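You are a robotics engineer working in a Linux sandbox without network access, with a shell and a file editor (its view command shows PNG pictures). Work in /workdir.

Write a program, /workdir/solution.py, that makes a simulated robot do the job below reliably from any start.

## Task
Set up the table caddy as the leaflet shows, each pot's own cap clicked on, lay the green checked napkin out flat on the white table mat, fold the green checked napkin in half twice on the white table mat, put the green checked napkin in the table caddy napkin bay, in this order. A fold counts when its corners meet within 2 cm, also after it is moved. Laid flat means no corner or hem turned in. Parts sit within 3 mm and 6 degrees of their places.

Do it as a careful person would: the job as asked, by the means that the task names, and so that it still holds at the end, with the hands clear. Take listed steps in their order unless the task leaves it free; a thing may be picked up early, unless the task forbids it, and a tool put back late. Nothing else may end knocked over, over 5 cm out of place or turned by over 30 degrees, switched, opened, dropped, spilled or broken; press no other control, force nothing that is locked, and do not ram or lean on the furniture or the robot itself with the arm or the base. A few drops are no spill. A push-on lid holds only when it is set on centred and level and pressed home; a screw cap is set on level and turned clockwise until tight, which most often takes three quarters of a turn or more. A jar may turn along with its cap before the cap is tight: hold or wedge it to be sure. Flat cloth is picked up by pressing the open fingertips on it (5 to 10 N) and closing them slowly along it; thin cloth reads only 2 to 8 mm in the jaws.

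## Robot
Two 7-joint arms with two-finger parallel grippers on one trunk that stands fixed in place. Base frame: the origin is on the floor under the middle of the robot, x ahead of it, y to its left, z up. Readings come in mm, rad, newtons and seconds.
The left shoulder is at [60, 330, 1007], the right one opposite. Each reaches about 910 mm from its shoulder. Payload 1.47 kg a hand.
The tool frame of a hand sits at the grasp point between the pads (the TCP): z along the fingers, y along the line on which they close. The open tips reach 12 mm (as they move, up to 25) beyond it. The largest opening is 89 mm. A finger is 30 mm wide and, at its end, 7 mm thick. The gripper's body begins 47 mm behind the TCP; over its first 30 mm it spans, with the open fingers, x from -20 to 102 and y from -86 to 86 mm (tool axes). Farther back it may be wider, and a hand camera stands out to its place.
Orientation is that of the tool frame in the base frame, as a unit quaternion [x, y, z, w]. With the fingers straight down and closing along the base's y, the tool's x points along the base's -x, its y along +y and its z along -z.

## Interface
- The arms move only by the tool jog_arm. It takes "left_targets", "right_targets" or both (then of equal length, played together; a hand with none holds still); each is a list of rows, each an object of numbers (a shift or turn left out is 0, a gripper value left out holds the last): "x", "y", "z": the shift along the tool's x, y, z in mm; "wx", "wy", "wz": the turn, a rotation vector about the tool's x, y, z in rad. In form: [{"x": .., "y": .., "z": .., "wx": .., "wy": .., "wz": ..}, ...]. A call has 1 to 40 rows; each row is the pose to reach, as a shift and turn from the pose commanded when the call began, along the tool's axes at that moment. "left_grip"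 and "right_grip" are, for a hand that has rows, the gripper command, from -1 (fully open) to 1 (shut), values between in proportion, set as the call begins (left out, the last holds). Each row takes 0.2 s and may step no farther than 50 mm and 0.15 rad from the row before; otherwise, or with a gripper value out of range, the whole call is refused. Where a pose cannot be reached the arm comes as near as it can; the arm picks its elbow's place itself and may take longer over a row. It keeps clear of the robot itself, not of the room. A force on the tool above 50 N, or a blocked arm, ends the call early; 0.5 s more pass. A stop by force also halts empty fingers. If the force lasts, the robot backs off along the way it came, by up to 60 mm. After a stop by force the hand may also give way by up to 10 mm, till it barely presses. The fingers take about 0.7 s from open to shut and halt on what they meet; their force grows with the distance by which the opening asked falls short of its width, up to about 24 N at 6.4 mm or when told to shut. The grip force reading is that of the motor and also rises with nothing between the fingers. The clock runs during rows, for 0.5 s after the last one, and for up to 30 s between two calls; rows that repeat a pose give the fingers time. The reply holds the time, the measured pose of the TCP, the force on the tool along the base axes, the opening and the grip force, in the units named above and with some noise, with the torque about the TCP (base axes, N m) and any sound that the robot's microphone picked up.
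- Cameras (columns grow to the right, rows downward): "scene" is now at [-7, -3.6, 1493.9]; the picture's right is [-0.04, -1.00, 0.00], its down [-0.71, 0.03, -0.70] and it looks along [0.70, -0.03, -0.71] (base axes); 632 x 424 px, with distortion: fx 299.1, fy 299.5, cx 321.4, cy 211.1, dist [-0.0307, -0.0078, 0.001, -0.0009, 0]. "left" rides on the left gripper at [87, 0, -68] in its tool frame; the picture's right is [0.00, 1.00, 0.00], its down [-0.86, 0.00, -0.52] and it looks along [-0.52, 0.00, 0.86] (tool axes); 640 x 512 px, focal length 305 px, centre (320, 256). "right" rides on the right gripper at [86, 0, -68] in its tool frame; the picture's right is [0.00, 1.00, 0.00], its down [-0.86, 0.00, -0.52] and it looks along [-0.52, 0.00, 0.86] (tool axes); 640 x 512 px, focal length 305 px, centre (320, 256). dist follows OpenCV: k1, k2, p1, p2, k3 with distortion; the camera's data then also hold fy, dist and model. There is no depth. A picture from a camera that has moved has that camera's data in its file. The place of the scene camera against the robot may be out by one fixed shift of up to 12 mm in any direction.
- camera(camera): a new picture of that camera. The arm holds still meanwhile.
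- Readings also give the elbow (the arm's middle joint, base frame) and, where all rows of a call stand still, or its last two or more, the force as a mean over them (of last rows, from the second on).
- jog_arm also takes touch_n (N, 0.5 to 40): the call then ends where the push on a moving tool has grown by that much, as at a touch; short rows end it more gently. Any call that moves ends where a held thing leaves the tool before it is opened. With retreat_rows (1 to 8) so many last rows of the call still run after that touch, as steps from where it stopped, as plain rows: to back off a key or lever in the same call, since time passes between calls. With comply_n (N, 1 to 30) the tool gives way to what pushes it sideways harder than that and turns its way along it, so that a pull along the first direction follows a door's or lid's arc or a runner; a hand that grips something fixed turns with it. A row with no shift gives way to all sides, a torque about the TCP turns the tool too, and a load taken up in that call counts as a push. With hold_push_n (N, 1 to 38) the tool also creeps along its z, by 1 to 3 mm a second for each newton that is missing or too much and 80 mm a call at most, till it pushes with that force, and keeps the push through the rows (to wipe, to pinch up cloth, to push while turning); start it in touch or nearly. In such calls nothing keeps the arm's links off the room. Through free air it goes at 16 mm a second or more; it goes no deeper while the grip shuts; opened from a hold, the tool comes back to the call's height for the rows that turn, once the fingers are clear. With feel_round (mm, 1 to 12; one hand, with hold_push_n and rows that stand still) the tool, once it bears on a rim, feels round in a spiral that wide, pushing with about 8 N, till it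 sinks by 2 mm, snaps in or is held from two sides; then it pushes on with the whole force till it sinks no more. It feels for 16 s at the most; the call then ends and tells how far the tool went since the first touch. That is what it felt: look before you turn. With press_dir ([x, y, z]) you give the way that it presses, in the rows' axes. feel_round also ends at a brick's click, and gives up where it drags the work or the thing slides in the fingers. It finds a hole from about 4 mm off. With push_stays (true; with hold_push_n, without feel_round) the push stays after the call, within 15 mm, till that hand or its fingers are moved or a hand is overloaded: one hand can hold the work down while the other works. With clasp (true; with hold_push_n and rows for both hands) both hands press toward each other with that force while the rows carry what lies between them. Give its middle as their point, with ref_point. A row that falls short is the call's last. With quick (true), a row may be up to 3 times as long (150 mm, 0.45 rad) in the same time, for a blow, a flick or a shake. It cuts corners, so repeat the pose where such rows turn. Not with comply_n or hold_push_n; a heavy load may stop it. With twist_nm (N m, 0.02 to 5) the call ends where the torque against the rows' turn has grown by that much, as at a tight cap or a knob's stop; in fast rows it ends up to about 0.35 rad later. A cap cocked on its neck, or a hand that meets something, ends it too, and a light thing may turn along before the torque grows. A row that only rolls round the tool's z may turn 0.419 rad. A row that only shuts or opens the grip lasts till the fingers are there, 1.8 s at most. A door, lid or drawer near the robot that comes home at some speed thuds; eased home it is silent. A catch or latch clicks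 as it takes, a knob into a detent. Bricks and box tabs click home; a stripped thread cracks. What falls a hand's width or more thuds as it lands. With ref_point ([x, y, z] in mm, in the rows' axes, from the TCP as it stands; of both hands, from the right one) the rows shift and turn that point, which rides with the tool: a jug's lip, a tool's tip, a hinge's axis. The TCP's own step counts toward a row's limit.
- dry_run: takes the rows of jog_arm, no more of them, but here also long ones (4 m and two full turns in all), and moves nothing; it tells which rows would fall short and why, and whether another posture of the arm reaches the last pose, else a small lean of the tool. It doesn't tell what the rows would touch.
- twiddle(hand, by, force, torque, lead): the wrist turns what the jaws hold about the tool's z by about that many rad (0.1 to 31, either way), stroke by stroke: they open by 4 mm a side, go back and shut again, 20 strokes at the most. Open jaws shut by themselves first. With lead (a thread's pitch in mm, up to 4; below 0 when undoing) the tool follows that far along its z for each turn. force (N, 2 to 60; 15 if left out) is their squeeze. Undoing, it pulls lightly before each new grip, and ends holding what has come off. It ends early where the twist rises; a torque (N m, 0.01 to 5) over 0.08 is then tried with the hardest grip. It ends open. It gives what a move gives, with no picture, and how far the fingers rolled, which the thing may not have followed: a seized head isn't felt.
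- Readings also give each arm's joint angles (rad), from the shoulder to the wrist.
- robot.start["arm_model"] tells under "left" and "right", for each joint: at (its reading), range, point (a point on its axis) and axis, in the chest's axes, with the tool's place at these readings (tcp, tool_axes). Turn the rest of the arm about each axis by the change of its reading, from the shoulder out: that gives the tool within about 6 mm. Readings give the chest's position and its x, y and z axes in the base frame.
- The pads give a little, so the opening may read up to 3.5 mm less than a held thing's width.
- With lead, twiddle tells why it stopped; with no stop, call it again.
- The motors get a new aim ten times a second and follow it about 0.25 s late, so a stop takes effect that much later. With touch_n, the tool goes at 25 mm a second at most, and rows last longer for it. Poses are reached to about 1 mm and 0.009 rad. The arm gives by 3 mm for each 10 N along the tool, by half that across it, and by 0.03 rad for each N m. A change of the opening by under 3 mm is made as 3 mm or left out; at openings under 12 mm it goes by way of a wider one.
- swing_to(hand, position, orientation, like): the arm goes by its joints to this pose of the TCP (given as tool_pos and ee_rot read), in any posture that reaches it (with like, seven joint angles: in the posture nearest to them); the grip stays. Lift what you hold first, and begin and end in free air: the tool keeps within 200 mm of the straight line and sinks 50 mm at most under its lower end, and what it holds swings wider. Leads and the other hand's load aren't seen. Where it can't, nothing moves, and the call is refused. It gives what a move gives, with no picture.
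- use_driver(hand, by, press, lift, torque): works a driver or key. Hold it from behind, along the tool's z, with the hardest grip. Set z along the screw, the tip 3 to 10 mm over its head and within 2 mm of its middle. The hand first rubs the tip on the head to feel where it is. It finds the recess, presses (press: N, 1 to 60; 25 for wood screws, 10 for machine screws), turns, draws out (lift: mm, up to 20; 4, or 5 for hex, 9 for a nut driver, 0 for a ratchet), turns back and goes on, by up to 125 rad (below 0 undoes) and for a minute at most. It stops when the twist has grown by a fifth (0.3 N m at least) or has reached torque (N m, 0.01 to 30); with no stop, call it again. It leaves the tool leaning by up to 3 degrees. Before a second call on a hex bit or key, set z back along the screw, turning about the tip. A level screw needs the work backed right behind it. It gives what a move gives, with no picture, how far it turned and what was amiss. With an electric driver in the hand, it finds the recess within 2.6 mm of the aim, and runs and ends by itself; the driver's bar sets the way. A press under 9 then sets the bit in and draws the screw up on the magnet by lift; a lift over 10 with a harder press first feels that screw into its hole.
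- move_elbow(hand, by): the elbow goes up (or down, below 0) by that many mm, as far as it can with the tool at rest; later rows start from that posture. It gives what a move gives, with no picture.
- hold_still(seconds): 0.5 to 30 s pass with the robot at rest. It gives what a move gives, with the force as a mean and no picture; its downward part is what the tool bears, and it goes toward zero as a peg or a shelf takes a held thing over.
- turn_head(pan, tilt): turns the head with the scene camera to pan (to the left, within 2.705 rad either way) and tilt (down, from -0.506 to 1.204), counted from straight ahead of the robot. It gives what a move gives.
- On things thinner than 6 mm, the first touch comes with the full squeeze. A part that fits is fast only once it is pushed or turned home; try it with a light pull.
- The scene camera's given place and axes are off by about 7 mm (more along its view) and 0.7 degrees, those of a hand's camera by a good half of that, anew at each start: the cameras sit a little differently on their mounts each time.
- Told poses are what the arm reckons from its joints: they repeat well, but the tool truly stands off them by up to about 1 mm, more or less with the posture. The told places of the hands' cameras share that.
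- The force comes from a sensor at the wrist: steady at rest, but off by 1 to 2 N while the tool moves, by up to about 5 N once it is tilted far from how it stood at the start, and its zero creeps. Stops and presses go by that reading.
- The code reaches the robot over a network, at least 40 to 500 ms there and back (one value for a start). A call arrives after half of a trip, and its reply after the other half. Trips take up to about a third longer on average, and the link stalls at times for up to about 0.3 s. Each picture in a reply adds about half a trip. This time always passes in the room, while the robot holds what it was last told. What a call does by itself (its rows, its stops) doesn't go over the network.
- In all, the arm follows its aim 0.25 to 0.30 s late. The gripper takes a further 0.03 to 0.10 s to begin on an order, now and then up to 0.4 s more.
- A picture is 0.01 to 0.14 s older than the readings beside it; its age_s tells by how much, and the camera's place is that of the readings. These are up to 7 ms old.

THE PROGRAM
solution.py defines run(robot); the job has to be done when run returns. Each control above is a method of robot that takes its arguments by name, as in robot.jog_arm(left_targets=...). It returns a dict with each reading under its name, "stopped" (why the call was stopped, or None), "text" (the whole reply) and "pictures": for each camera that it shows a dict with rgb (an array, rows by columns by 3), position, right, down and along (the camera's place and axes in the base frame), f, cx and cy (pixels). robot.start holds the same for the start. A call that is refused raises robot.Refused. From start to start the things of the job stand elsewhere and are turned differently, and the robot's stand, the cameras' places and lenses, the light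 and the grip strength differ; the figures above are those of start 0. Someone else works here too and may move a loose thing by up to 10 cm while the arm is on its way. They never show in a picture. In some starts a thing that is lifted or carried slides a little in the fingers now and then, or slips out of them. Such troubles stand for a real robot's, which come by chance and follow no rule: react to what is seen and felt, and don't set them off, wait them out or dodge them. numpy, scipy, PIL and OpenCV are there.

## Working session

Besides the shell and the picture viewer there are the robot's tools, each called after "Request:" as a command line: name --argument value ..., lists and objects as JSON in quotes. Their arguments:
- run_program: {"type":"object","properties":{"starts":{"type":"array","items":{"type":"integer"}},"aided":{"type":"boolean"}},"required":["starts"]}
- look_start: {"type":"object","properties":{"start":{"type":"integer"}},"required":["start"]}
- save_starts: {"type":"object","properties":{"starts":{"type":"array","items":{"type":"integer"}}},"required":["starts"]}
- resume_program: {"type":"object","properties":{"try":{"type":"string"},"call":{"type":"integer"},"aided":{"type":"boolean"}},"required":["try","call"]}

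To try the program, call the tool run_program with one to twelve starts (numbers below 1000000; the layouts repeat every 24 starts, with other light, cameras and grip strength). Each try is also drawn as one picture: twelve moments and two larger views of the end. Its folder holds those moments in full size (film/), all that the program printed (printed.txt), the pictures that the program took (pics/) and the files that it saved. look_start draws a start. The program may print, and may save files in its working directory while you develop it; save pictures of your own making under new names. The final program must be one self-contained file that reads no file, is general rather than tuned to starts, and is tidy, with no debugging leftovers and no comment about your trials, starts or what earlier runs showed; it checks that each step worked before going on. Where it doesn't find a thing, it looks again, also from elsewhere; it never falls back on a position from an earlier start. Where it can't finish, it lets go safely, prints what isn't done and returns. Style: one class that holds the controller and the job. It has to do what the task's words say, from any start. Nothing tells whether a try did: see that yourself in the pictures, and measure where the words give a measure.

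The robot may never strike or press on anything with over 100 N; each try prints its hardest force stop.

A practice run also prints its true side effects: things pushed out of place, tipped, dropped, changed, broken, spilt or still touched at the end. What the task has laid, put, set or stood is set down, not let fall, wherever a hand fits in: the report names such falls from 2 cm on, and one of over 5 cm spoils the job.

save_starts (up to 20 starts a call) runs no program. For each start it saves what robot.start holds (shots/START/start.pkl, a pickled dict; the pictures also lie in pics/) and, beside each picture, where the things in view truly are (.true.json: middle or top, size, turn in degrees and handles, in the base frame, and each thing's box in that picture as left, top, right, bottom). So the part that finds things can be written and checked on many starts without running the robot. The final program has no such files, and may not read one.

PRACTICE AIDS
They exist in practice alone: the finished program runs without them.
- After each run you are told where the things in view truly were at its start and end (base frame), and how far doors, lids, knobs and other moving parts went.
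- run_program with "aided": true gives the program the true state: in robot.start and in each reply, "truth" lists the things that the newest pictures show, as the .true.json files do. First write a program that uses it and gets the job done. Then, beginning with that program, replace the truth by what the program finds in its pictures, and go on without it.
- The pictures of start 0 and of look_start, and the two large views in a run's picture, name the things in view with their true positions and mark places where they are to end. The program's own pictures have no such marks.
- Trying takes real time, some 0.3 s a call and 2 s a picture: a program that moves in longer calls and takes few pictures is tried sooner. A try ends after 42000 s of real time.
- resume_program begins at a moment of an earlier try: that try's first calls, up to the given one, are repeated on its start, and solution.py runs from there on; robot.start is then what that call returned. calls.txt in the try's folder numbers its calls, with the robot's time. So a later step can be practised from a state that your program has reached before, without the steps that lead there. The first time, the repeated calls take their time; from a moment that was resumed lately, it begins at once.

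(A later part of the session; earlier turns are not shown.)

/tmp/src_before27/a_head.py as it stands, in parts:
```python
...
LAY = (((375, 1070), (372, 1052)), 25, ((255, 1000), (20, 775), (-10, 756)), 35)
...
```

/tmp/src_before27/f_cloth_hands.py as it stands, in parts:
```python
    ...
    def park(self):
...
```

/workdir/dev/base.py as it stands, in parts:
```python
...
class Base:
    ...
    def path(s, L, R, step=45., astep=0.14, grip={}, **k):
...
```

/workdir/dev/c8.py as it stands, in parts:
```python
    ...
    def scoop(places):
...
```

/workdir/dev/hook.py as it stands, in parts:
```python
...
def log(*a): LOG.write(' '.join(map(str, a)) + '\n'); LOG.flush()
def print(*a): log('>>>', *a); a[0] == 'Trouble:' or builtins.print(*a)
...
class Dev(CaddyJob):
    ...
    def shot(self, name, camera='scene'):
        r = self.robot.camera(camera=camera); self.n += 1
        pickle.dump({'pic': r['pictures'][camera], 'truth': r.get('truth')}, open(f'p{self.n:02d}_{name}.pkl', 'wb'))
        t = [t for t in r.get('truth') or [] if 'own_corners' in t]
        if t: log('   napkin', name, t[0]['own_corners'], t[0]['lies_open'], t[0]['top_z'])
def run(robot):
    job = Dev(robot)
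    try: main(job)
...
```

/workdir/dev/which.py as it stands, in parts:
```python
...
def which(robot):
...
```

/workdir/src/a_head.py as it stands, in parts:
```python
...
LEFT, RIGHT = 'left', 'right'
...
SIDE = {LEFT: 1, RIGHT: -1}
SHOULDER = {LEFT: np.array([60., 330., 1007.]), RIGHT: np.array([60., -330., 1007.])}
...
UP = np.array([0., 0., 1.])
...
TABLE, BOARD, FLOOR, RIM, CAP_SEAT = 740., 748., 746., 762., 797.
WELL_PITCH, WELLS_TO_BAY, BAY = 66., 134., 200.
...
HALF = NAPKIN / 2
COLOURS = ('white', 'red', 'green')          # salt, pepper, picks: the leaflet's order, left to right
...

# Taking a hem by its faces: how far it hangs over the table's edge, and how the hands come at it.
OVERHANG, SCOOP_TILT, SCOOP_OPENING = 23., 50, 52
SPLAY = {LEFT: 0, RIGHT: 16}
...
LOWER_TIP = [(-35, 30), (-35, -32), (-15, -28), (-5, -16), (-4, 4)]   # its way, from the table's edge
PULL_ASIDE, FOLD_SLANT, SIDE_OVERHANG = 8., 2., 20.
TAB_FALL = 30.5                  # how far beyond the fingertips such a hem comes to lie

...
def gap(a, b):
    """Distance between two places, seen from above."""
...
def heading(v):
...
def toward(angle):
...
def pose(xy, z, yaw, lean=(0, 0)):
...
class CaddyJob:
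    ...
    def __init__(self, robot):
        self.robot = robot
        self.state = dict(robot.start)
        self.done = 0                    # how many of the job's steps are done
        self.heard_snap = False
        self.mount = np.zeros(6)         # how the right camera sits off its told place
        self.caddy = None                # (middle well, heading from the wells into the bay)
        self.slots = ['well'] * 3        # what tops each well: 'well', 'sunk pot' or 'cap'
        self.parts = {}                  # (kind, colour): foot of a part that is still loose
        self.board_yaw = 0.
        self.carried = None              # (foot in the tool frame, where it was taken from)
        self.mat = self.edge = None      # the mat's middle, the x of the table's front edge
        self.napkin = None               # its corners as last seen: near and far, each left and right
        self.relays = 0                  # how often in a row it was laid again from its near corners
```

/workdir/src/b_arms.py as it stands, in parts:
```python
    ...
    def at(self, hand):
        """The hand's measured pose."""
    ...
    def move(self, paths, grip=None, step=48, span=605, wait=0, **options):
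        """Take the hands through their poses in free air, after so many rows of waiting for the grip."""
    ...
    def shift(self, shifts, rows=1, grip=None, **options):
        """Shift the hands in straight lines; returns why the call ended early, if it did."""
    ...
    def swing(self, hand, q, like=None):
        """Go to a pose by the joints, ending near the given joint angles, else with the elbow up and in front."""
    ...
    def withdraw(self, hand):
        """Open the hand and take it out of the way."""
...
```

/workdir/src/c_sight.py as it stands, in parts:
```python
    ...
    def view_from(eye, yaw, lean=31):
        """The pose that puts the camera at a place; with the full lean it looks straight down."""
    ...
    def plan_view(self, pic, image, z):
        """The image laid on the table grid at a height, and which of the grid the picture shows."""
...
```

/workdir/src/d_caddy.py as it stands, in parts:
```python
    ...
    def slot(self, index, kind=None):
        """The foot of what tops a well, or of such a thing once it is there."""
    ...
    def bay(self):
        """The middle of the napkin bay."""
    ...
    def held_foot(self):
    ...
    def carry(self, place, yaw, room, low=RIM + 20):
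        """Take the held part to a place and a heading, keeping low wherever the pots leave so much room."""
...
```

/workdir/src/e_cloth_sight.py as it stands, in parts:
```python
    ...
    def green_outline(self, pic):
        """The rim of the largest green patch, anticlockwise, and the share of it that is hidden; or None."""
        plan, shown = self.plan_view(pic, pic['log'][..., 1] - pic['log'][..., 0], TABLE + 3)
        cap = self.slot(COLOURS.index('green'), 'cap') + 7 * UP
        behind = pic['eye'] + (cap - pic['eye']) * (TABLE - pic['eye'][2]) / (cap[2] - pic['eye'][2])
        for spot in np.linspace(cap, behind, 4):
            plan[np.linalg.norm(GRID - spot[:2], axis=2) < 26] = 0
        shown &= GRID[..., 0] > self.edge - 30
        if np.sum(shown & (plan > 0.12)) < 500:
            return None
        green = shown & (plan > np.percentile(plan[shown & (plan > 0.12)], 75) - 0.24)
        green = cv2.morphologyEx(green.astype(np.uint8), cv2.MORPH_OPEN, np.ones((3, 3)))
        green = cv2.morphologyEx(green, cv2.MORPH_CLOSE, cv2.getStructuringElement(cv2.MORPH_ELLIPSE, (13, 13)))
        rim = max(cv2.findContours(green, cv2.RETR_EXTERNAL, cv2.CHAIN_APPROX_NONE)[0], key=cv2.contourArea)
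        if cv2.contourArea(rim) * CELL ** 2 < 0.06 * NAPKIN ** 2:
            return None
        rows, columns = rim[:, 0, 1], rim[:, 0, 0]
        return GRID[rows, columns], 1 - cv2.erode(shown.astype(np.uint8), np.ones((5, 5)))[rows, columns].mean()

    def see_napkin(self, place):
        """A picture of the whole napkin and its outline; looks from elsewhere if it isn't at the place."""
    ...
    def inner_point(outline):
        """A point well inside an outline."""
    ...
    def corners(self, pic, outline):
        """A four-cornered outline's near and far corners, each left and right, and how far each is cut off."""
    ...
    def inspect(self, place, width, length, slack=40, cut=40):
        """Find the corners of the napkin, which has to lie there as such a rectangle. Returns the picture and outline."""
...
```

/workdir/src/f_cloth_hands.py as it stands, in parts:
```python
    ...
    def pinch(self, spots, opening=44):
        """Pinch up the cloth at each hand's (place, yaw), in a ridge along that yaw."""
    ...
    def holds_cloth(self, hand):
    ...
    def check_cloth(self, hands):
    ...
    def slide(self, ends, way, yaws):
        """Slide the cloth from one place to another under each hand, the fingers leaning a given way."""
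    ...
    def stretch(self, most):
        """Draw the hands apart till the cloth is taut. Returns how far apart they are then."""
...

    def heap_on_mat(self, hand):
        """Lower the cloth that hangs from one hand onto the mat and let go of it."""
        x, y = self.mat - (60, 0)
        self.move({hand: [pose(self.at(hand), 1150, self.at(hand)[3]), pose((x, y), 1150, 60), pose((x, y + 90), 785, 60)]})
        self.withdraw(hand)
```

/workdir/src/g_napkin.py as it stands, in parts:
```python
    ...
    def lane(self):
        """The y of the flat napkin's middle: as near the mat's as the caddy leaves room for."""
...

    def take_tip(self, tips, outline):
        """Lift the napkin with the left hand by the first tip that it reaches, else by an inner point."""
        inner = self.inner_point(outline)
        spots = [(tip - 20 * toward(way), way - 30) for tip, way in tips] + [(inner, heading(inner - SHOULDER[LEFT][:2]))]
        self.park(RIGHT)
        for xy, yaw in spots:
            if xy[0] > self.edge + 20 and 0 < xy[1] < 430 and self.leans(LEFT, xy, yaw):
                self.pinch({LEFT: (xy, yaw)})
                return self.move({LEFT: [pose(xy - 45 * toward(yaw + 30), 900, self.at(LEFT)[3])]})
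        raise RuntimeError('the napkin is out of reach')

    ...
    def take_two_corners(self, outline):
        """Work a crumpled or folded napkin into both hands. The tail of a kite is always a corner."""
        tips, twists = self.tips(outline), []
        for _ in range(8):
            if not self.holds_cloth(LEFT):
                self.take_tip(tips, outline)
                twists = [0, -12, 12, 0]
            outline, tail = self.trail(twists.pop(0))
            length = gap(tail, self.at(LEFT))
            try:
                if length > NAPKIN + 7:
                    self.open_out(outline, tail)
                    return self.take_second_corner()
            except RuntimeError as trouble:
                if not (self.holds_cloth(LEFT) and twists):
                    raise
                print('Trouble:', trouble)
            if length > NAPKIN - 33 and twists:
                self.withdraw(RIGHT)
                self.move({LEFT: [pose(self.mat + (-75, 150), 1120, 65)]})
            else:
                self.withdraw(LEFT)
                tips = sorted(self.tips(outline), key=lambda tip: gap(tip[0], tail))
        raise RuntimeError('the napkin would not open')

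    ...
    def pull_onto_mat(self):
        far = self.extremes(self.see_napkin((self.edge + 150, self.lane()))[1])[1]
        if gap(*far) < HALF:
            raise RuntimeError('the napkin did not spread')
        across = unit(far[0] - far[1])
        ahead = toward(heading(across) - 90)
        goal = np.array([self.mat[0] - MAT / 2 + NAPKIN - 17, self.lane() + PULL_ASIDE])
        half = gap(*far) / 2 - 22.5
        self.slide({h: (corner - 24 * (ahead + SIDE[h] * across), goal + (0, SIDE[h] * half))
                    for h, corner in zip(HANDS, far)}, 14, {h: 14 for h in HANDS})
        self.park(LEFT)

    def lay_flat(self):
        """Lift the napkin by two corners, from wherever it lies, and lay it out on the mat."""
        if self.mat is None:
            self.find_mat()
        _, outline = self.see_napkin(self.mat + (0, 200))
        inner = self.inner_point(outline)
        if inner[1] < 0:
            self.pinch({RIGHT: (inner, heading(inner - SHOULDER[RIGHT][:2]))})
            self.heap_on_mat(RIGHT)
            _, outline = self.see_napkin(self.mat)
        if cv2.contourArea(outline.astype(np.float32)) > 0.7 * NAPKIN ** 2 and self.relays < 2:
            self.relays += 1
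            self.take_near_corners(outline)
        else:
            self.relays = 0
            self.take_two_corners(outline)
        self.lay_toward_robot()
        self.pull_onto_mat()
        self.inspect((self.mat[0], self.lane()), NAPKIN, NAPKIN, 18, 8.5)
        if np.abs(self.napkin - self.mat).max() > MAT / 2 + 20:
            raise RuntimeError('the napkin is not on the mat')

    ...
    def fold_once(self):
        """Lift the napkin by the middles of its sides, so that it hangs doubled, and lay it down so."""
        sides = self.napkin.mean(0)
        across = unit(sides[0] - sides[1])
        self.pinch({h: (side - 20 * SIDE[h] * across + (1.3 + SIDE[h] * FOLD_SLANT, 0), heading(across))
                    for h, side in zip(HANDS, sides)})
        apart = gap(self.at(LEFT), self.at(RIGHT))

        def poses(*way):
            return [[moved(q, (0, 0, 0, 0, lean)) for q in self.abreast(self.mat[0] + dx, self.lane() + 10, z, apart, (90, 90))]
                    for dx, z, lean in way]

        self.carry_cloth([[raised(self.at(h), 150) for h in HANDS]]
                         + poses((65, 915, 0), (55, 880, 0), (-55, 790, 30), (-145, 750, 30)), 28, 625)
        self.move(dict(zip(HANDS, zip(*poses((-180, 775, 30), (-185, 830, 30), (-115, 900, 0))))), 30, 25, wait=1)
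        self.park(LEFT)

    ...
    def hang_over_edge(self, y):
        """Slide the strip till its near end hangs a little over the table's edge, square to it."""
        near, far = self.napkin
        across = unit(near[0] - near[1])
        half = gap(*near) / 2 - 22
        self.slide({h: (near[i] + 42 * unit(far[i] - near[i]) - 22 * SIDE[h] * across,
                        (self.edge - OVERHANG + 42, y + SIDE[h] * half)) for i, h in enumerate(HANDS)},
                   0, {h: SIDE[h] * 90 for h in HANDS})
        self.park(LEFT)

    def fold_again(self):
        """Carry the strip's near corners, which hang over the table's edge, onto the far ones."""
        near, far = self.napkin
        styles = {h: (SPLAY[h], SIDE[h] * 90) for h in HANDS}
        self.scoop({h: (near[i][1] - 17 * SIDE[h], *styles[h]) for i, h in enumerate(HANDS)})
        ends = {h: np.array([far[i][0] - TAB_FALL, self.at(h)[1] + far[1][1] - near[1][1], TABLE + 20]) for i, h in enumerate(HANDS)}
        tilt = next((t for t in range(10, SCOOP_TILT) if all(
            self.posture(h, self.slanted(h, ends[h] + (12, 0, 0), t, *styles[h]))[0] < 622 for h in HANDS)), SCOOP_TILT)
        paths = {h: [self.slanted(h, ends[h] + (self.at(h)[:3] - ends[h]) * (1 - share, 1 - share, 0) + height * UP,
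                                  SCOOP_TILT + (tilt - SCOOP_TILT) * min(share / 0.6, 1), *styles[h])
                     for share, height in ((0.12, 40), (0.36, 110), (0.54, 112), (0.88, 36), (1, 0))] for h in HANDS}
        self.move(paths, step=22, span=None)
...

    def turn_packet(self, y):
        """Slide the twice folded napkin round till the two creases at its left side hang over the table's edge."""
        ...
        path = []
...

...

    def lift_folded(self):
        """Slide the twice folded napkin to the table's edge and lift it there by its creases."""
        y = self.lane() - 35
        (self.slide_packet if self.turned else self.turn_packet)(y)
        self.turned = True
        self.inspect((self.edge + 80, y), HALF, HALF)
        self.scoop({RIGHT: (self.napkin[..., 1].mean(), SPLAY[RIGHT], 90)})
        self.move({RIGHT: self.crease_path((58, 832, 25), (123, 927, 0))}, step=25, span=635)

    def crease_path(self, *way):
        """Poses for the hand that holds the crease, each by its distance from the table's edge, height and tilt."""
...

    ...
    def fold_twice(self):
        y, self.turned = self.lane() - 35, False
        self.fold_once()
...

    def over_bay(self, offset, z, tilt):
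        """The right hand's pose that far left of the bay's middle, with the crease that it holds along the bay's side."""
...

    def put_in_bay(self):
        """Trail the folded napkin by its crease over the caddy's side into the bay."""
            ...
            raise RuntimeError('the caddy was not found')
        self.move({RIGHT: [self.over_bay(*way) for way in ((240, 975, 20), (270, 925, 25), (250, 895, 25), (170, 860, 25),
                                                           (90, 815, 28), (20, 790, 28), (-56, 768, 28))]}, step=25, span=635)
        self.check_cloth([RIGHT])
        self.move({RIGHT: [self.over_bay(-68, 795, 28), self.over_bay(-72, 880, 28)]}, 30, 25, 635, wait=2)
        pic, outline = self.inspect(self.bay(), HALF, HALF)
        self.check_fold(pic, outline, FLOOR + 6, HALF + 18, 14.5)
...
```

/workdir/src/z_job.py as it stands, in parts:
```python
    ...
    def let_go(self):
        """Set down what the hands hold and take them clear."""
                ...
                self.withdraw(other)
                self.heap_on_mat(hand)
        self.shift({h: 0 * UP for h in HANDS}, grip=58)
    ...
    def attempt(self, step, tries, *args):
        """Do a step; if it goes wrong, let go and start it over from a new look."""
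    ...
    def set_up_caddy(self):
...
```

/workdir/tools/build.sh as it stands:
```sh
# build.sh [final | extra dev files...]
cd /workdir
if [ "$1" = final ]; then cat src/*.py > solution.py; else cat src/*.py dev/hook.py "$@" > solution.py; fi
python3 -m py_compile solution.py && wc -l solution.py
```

View /workdir/view/a.png

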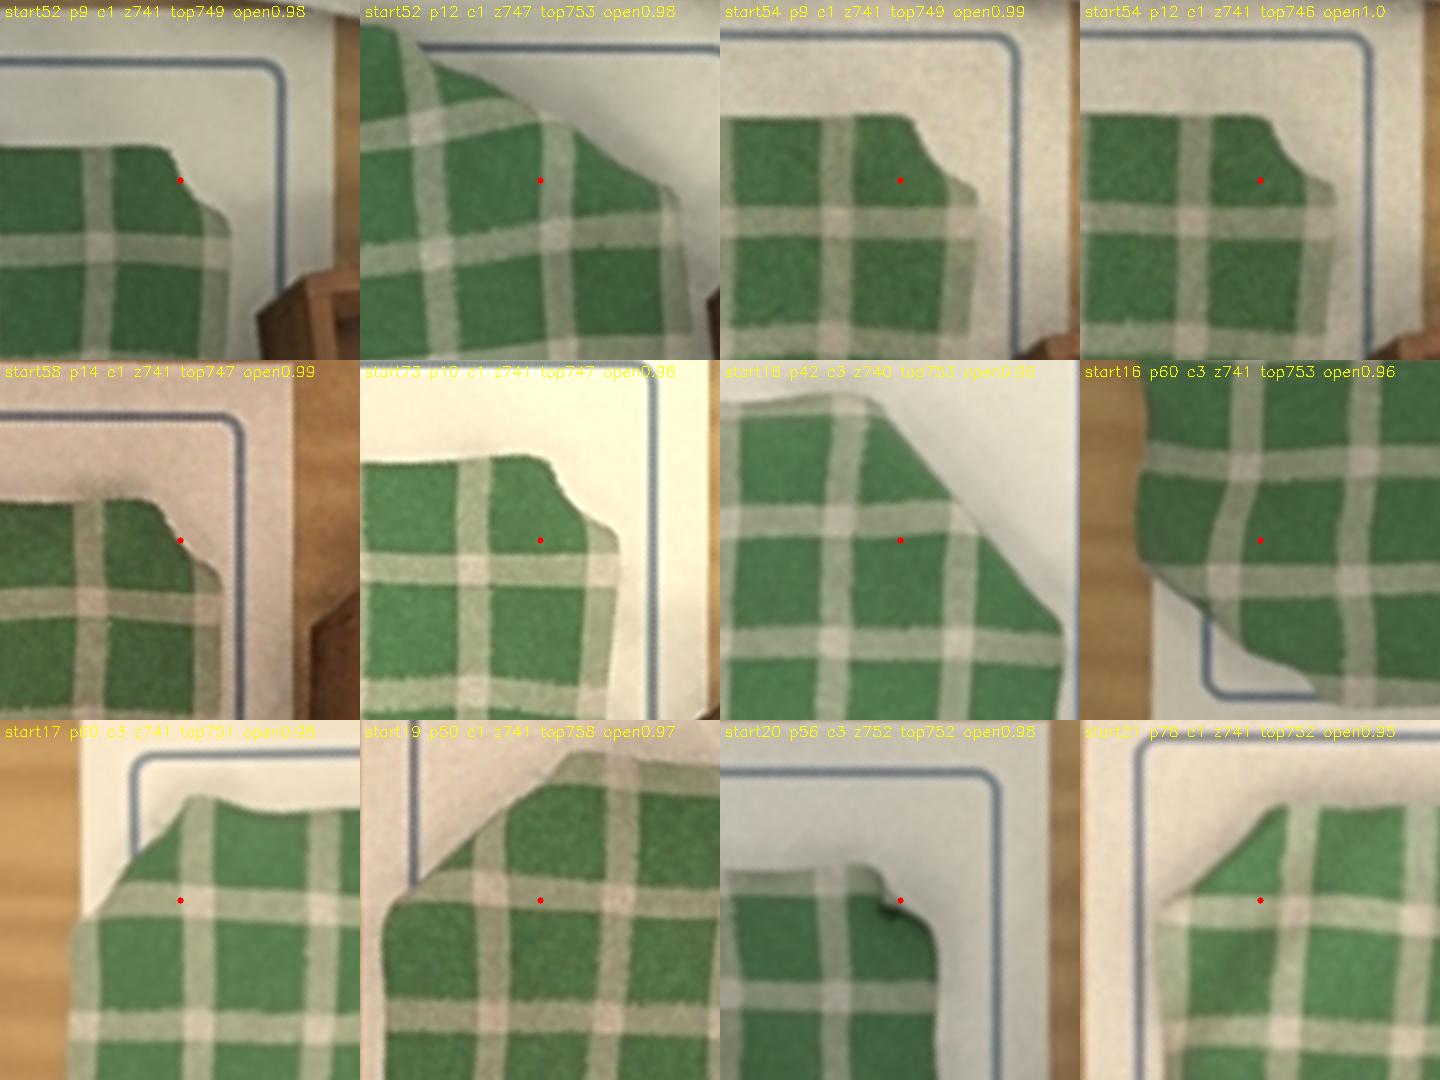

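```bash
cd /workdir && cat dev/p3.py && mkdir -p old/src35 && cp src/*.py old/src35/ && python3 - <<'EOF'
import re
def sub(f,a,b,n=1):
    s=open(f).read(); assert s.count(a)>=1,(f,a); open(f,'w').write(s.replace(a,b) if n==0 else s.replace(a,b,n))
g='src/g_napkin.py'
s=open(g).read()
i=s.index('    def turn_packet'); k=s.index('    def crease_path')
s=s[:i]+'''    def lift_folded(self):
        """Slide the twice folded napkin to the table's edge and lift it there by its crease."""
        near = self.napkin[0]
        grasp, y = near.mean(0) + 42 * toward(heading(near[0] - near[1]) - 90), self.lane() - 35
        self.slide({RIGHT: (grasp, (self.edge - CREASE_OVERHANG + 42, y))}, 0, {RIGHT: -90})
        self.inspect((self.edge + 80, y), HALF, HALF)
        self.scoop({RIGHT: (self.napkin[..., 1].mean(), SPLAY[RIGHT], 90)})
        self.move({RIGHT: self.crease_path((58, 832, 25), (123, 927, 0))}, step=25, span=635)

'''+s[k:]
open(g,'w').write(s)
sub(g,"y, self.turned = self.lane() - 35, False","y = self.lane() - 35")
sub(g,"self.lane() + PULL_ASIDE","self.lane() + 8")
sub(g,"(1.3 + SIDE[h] * FOLD_SLANT, 0)","(1.3 + 2 * SIDE[h], 0)")
sub(g,"self.edge - OVERHANG + 42, y + SIDE","self.edge - HEM_OVERHANG + 42, y + SIDE")
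sub(g,"self.at(h)[1] + far[1][1] - near[1][1], TABLE","self.at(h)[1] + far[1][1] - near[1][1] + 2, TABLE")
sub(g,"tip - 20 * toward(way)","tip - 17.5 * toward(way)")
sub(g,"twists = [0, -12, 12, 0]","twists = [0, 25, 0]")
a='src/a_head.py'
sub(a,"# Taking a hem by its faces: how far it hangs over the table's edge, and how the hands come at it.\nOVERHANG, SCOOP_TILT, SCOOP_OPENING = 23., 50, 52","# Taking cloth by its faces: how far it hangs over the table's edge, and how the hands come at it.\nHEM_OVERHANG, CREASE_OVERHANG, SCOOP_TILT, SCOOP_OPENING = 27., 23., 50, 52")
sub(a,"PULL_ASIDE, FOLD_SLANT, SIDE_OVERHANG = 8., 2., 20.\n","")
sub(a,"TAB_FALL = 30.5 ","TAB_FALL = 29.5 ")
sub('src/e_cloth_sight.py',"green = shown & (plan > np.percentile(plan[shown & (plan > 0.12)], 75) - 0.24)","green = shown & (plan > max(np.percentile(plan[shown & (plan > 0.12)], 75) - 0.24, 0.025))")
EOF
cat > /tmp/thr.py <<'EOF'
import sys,glob,numpy as np,cv2
sys.path.insert(0,'/workdir/tools'); import offline as O
rows=[]
for f in sorted(glob.glob('/workdir/runs/0[23][128-9]_*/p*_flat.pkl')):
    j=O.job(); pic,t=O.pic(j,f)
    if t is None: continue
    K=np.array(t['own_corners'])[:,:2]
    if min(np.linalg.norm(K-np.roll(K,1,0),axis=1))<320: continue
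    plan,shown=j.plan_view(pic,pic['log'][...,1]-pic['log'][...,0],743)
    thr=np.percentile(plan[shown&(plan>0.12)],75)-0.24
    o,h=j.green_outline(pic); C,cut=j.corners(pic,o)
    err=np.linalg.norm(C.reshape(4,1,2)-K,axis=2).min(1).max()
    rows.append((round(float(thr),2),round(float(err)),round(float(cut.max()),1)))
print(sorted(rows))
EOF
python3 /tmp/thr.py
```

```text
# caddy alone; one pot and one cap are let fall on their way, then recovered
def main(job):
    k = which(job.robot); rng = np.random.default_rng(k + SEED)
    todo = {('pot', COLOURS[rng.integers(3)]), ('cap', COLOURS[rng.integers(3)])}; log('   VAR', todo)
    seat = job.seat_part
    def seat_part(kind, colour, turn):
        if (kind, colour) in todo:
            todo.remove((kind, colour)); start = job.held_foot(); goal = job.slot(COLOURS.index(colour))
            xy = start[:2] + (goal[:2] - start[:2]) * rng.uniform(0.1, 0.7); xy[0] = max(xy[0], 635)
            job.carry(xy, job.at(RIGHT)[3] + 30, 56 if kind == 'pot' else 74)
            q = job.at(RIGHT); yaw = q[3] + rng.uniform(-40, 40)
            job.move({RIGHT: [pose(q, q[2] + 5, yaw, rng.choice([-1, 1]) * rng.uniform(20, 35) * toward(yaw))]}, span=None)
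            job.shift({RIGHT: (0, 30, 0)}, 2, 58); log('   DROPPED', kind, colour)
            raise RuntimeError('dropped')
        return seat(kind, colour, turn)
    job.seat_part = seat_part
    lie = job.lie
    def logged(pics, kind, colour, middle):
        r = lie(pics, kind, colour, middle); log('   LIE', kind, colour, middle, r and (r[0], np.round(r[1] * 100))); return r
    job.lie = logged
    job.set_up_caddy(); log('   DONE')
SEED = 0
[(-0.02, 6, 3.6), (0.0, 5, 3.6), (0.01, 6, 6.3), (0.02, 3, 2.5), (0.02, 4, 4.1), (0.02, 7, 5.4), (0.02, 7, 5.4), (0.02, 10, 4.0), (0.03, 5, 2.6), (0.03, 6, 4.6), (0.04, 3, 3.7), (0.04, 3, 5.1), (0.04, 4, 3.0), (0.04, 5, 3.8), (0.05, 4, 2.8), (0.05, 5, 2.9), (0.05, 5, 3.1), (0.05, 5, 3.9), (0.05, 5, 4.1), (0.05, 5, 4.3), (0.05, 5, 5.6), (0.05, 5, 6.0), (0.05, 6, 1.8), (0.05, 6, 4.4), (0.05, 6, 4.9), (0.05, 10, 6.4), (0.06, 5, 4.0), (0.06, 6, 3.2), (0.06, 6, 3.4), (0.06, 7, 5.2), (0.07, 4, 3.9), (0.07, 5, 3.7), (0.07, 5, 3.9), (0.07, 5, 5.2), (0.08, 4, 4.7), (0.08, 5, 5.8), (0.09, 4, 6.2), (0.09, 9, 4.8), (0.09, 14, 12.2), (0.1, 5, 4.0), (0.2, 5, 5.6)]
```

```bash
cd /workdir && python3 - <<'EOF'
def sub(f,a,b,n=1):
    s=open(f).read(); assert s.count(a)>=1,(f,a); open(f,'w').write(s.replace(a,b,n))
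f='src/f_cloth_hands.py'
s=open(f).read(); i=s.index('    def heap_on_mat')
s=s[:i]+'''    def drop_on_mat(self, hand):
        """Trail the cloth that hangs from one hand onto the mat and let go of it."""
        x, y = self.mat - (110, 0)
        self.move({hand: [pose(self.at(hand), 1150, self.at(hand)[3])]
                   + [pose((x, y + dy), z, 60) for dy, z in ((-130, 1190), (-90, 1120), (125, 775))]})
        self.released = self.at(hand)[:2]
        self.withdraw(hand)
'''
open(f,'w').write(s.replace('drop_on_mat','lay_down'))
sub('src/z_job.py','self.heap_on_mat(hand)','self.lay_down(hand)')
g='src/g_napkin.py'
sub(g,'''        inner = self.inner_point(outline)
        if inner[1] < 0:
            self.pinch({RIGHT: (inner, heading(inner - SHOULDER[RIGHT][:2]))})
            self.heap_on_mat(RIGHT)
            _, outline = self.see_napkin(self.mat)
''','''        if self.inner_point(outline)[1] < 0:
            self.fetch(outline)
            _, outline = self.see_napkin(self.mat + (-80, 0))
''')
sub(g,'''    def lay_flat(self):''','''    def fetch(self, outline):
        """Bring the napkin to the mat with the right hand; from the bay, by the top one of its loose corners."""
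        spot, yaw = self.inner_point(outline), self.caddy[1]
        sides = np.array([toward(yaw), toward(yaw + 90)])
        if np.abs(sides @ (spot - self.bay())).max() < BAY / 2:
            inside = (outline - self.bay()) @ sides.T
            corner = inside[(inside @ (-1, 1)).argmax()]
            spot = self.bay() + np.clip(corner + (15, -28), (-76, -55), (76, 55)) @ sides
        self.pinch({RIGHT: (spot, yaw)}, FETCH_OPENING)
        self.lay_down(RIGHT)

    def lay_flat(self):''')
sub(g,'''        tips, twists = self.tips(outline), []
        for _ in range(8):
            if not self.holds_cloth(LEFT):
                self.take_tip(tips, outline)
''','''        twists = []
        for _ in range(8):
            if not self.holds_cloth(LEFT):
                self.take_tip(outline)
''')
sub(g,'''                tips = sorted(self.tips(outline), key=lambda tip: gap(tip[0], tail))
''','''                self.loose_end = tail
''')
sub(g,'''    def take_tip(self, tips, outline):
        """Lift the napkin with the left hand by the first tip that it reaches, else by an inner point."""
        inner = self.inner_point(outline)
''','''    def take_tip(self, outline):
        """Lift the napkin with the left hand by the likeliest corner that it reaches, else by an inner point."""
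        tips, inner = self.tips(outline), self.inner_point(outline)
        if self.loose_end is not None:
            tips.sort(key=lambda tip: gap(tip[0], self.loose_end))
        self.loose_end = None
''')
sub(f,'self.released =','self.loose_end =')
sub('src/a_head.py','''        self.relays = 0 ''','''        self.loose_end = None            # where a corner of it was last left lying
        self.relays = 0 ''')
sub('src/a_head.py','TAB_FALL = 29.5 ','FETCH_OPENING = 38\nTAB_FALL = 29.5 ')
sub(g,'''        self.move({RIGHT: [self.over_bay(*way) for way in ((240, 975, 20), (270, 925, 25), (250, 895, 25), (170, 860, 25),
                                                           (90, 815, 28), (20, 790, 28), (-56, 768, 28))]}, step=25, span=635)
        self.check_cloth([RIGHT])
        self.move({RIGHT: [self.over_bay(-68, 795, 28), self.over_bay(-72, 880, 28)]}, 30, 25, 635, wait=2)
''','''        self.trail_into_bay()
''')
sub(g,'''    def put_in_bay(self):''','''    def trail_into_bay(self):
        self.move({RIGHT: [self.over_bay(*way) for way in ((240, 975, 20), (270, 925, 25), (250, 895, 25), (170, 860, 25),
                                                           (90, 815, 28), (20, 790, 28), (-56, 768, 28))]}, step=25, span=635)
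        self.check_cloth([RIGHT])
        self.move({RIGHT: [self.over_bay(-68, 795, 28), self.over_bay(-72, 880, 28)]}, 30, 25, 635, wait=2)

    def put_in_bay(self):''')
EOF
cat > dev/c9.py <<'EOF'
# whole job; overhang variants; several lays into the bay without letting go; then a forced redo from the bay up to 'flat'
class Enough(Exception): pass
LAYS = {
 'A': [(240, 975, 20), (270, 925, 25), (250, 895, 25), (170, 860, 25), (90, 815, 28), (20, 790, 28), (-56, 768, 28)],
 'B': [(150, 975, 20), (150, 895, 22), (110, 890, 25), (70, 872, 28), (30, 846, 28), (-5, 812, 28), (-35, 785, 28), (-56, 768, 28)],
 'C': [(150, 975, 25), (150, 900, 35), (110, 893, 40), (70, 874, 42), (30, 848, 42), (-5, 814, 42), (-35, 787, 42), (-56, 770, 42)],
 'D': [(240, 975, 25), (270, 928, 35), (250, 897, 40), (170, 860, 42), (90, 815, 42), (20, 790, 42), (-56, 770, 42)],
 'E': [(150, 975, 10), (150, 893, 12), (110, 888, 12), (70, 870, 12), (30, 845, 12), (-5, 812, 12), (-35, 785, 12), (-56, 766, 12)]}
def main(job):
    k = which(job.robot) % 12; G = globals(); mock = type(job.robot).__name__ == 'Mock'
    G['HEM_OVERHANG'] = (26., 29.)[k // 6]; G['FETCH_OPENING'] = (33, 38, 44)[k % 3]; force = (7, 4)[k // 3 % 2]
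    order = [('BCDEA', 'ADECB', 'DEABC', 'CABED')[k % 4]][0]
    log('   VAR', k, HEM_OVERHANG, FETCH_OPENING, force, order)
    if mock: job.stretch = lambda most: (Dev.stretch(job, most), 300)[1]; job.shot = lambda *a: None
    rng = np.random.default_rng(k)
    todo = {('pot', COLOURS[rng.integers(3)])} if k in (1, 9) else {('cap', COLOURS[rng.integers(3)])} if k in (5, 6) else set()
    seat, survey, lie = job.seat_part, job.survey, job.lie
    def seat_part(kind, colour, turn):
        if (kind, colour) in todo:
            todo.remove((kind, colour)); start = job.held_foot(); goal = job.slot(COLOURS.index(colour))
            xy = start[:2] + (goal[:2] - start[:2]) * rng.uniform(0.1, 0.7); xy[0] = max(xy[0], 635)
            job.carry(xy, job.at(RIGHT)[3] + 30, 56 if kind == 'pot' else 74)
            q = job.at(RIGHT); yaw = q[3] + rng.uniform(-40, 40)
            job.move({RIGHT: [pose(q, q[2] + 5, yaw, rng.choice([-1, 1]) * rng.uniform(20, 35) * toward(yaw))]}, span=None)
            job.shift({RIGHT: (0, 30, 0)}, 2, 58); log('   DROPPED', kind, colour)
            raise RuntimeError('dropped')
        return seat(kind, colour, turn)
    def capped(need=None):
        if need and job.n > 62: raise Enough()
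        return survey(need)
    def logged(pics, kind, colour, middle):
        r = lie(pics, kind, colour, middle); log('   LIE', kind, colour, middle, r and (r[0], np.round(r[1] * 100))); return r
    job.seat_part, job.survey, job.lie = seat_part, capped, logged
    try:
        if mock: job.park(LEFT); job.swing(RIGHT, job.view_from((660, -340, 1060), -70)); job.survey()
        else: job.set_up_caddy()
    except (Enough, RuntimeError): log('>>> Trouble: CADDY GIVEN UP'); job.let_go(); job.park(RIGHT)
    def check_fold(*a):
        try: Dev.check_fold(job, *a)
        except RuntimeError: log('>>> Trouble: would reject')
    job.check_fold = check_fold
    def trail_into_bay():
        for name in order:
            job.shot('hang' + name); path = LAYS[name]
            job.move({RIGHT: [job.over_bay(*w) for w in path]}, step=25, span=635); job.check_cloth([RIGHT])
            log('   LAY', name, job.bay(), round(job.caddy[1], 1)); job.shot('lay' + name)
            t = path[-1][2]
            if name != order[-1]: job.move({RIGHT: [job.over_bay(*w) for w in ((-56, 800, t), (-20, 900, 20), (30, 975, 15))]}, step=40, span=635)
        job.move({RIGHT: [job.over_bay(-68, 795, t), job.over_bay(-72, 880, t)]}, 30, 25, 635, wait=2)
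    job.trail_into_bay = trail_into_bay
    try: job.attempt(job.lay_flat, 2); job.fold_twice(); job.put_in_bay(); log('   DONE')
    except RuntimeError as e: log('>>> Trouble:', e); job.let_go()
    if job.state['time'] > 900 and not todo: pass
    log('   ROUND'); t0 = job.state['time']
    fetch, press_on, lay_down, call = job.fetch, job.press_on, job.lay_down, job.call
    def soft_fetch(outline):
        job.press_on = lambda hands, f: press_on(hands, force)
        try: fetch(outline)
        finally: job.press_on = press_on
    def shown(hand):
        job.move({hand: [pose(job.at(hand), 1150, job.at(hand)[3]), pose(job.mat - (110, 130), 1190, 60)]}); job.shot('fetched'); lay_down(hand)
    def timed(name, **a):
        if name == 'camera' and job.state['time'] > t0 + 150: call(name, **a); raise Enough()
        return call(name, **a)
    job.fetch, job.lay_down, job.call = soft_fetch, shown, timed
    if mock:
        job.fetch(np.array([[680, -170.], [850, -170], [850, -330], [680, -330]] * 4)); return
    try: job.attempt(job.lay_flat, 2); log('   FLAT AGAIN')
    except (Enough, RuntimeError): log('   ENOUGH')
EOF
bash tools/build.sh dev/which.py dev/c9.py && R=runs/031_start66 && python3 tools/mock.py 18 $R/p0[123]_*.pkl $R/p2[3-9]_*.pkl $R/p3[0-5]_*.pkl > /tmp/m.txt; cat /tmp/m.txt; D=$(grep -o '/tmp/tmp[^ ]*' /tmp/m.txt); tail -42 $D/log.txt | cut -c1-150
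```

```text
1571 solution.py
ok 121 calls 246.5 s /tmp/tmp3e35xj7w warn []
   LAY D [ 762.3 -241.8] -0.5
#112 t=187 move<put_in_bay r[763,-212,975,-3,16,14] w=2.0 Fz=0.0 e=-292
#113 t=192 move<put_in_bay r[762,-298,766,-2,16,12] w=2.0 Fz=0.0 e=-314
   LAY E [ 762.3 -241.8] -0.5
#114 t=194 move<put_in_bay r[763,-212,975,-3,16,14] w=2.0 Fz=0.0 e=-296
#115 t=200 move<put_in_bay r[762,-298,768,-4,17,27] w=2.0 Fz=0.0 e=-362
   LAY A [ 762.3 -241.8] -0.5
#116 t=202 move<put_in_bay r[763,-212,975,-3,16,14] w=2.0 Fz=0.0 e=-302
#117 t=207 move<put_in_bay r[762,-298,768,-4,17,27] w=2.0 Fz=0.0 e=-365
   LAY B [ 762.3 -241.8] -0.5
#118 t=208 move<put_in_bay r[763,-212,975,-3,16,14] w=2.0 Fz=0.0 e=-304
#119 t=213 move<put_in_bay r[762,-298,770,-7,18,41] w=2.0 Fz=0.0 e=-399
   LAY C [ 762.3 -241.8] -0.5
#120 t=215 move<put_in_bay r[762,-314,880,-7,18,41] w=30.0 Fz=0.0 e=-396
#121 t=217 move<look_down r[681,-269,1007,45,15,21] w=89.0 Fz=0.0 e=-346
   look p16_end after #122
   napkin end [[675.0, -171.0, 747.0], [681.0, -165.0, 747.0], [687.0, -159.0, 747.0], [688.0, -160.0, 748.0]] 0.27 763.0
   CORNERS [[[677, -157], [694, -332]], [[856, -164], [851, -340]]]
#123 t=221 move<survey r[651,-315,937,-70,11,-29] w=89.0 Fz=0.0 e=-283
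   look p17_survey after #124
   napkin survey [[675.0, -171.0, 747.0], [681.0, -165.0, 747.0], [687.0, -159.0, 747.0], [688.0, -160.0, 748.0]] 0.27 763.0
#125 t=223 move<survey r[675,-460,922,0,22,0] w=89.0 Fz=0.0 e=-362
   look p18_survey after #126
   napkin survey [[675.0, -171.0, 747.0], [681.0, -165.0, 747.0], [687.0, -159.0, 747.0], [688.0, -160.0, 748.0]] 0.27 763.0
#127 t=226 move<survey r[690,-315,942,90,0,22] w=89.0 Fz=0.0 e=-390
   look p19_survey after #128
   napkin survey [[675.0, -171.0, 747.0], [681.0, -165.0, 747.0], [687.0, -159.0, 747.0], [688.0, -160.0, 748.0]] 0.27 763.0
   caddy (array([ 722. , -503.3]), -8.450256026732589) {'wpot': array([ 627.7, -171.5]), 'wcap': array([ 803.8, -280.6]), 'rpot': array([ 627. , -239.
>>> Trouble: the napkin is not inside its bay
#129 t=227 shift<let_go l[680,390,900,0,0,0] w=58.0 Fz=0.0 e=349 r[690,-315,942,90,0,22] w=58.0 Fz=0.0 e=-390
#130 t=229 swing<park l[680,390,900,0,0,0] w=58.0 Fz=0.0 e=349
   ROUND
#131 t=232 move<hover r[680,-170,755,-8,0,0] w=33.0 Fz=0.0 e=-266
#132 t=233 shift<press_on r[680,-170,743,-8,0,0] w=33.0 Fz=0.0 e=-266
#133 t=234 shift<press_on r[680,-170,743,-8,0,0] w=33.0 Fz=0.0 e=-266
#134 t=235 shift<pinch r[680,-170,743,-8,0,0] w=2.0 Fz=0.0 e=-266
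#135 t=236 shift<pinch r[680,-170,768,-8,0,0] w=2.0 Fz=0.0 e=-267
#136 t=240 move<fetch r[626,-50,1190,60,22,11] w=2.0 Fz=0.0 e=-281
#137 t=243 move<lay_down r[626,205,775,60,17,16] w=2.0 Fz=0.0 e=-155
#138 t=243 shift<grip r[626,205,775,60,17,16] w=58.0 Fz=0.0 e=-155
#139 t=244 shift<rise r[626,205,880,60,17,16] w=58.0 Fz=0.0 e=-166
#140 t=246 swing<park r[600,-330,960,0,-3,0] w=58.0 Fz=0.0 e=-330
```

```bash
cd /workdir && python3 - <<'EOF'
f='dev/hook.py'; s=open(f).read()
s=s.replace("""        if t: log('   napkin', name, t[0]['own_corners'], t[0]['lies_open'], t[0]['top_z'])
def run""","""        if t: log('   napkin', name, t[0]['own_corners'], t[0]['lies_open'], t[0]['top_z'])
        elif camera == 'scene': self.shot(name, RIGHT)
def run""")
open(f,'w').write(s)
EOF
bash tools/build.sh dev/which.py dev/c9.py && R=runs/031_start66 && python3 tools/mock.py 18 $R/p0[123]_*.pkl $R/p2[3-9]_*.pkl $R/p3[0-5]_*.pkl
```

```text
1572 solution.py
ok 121 calls 246.5 s /tmp/tmpvfvf1mwd warn []
```

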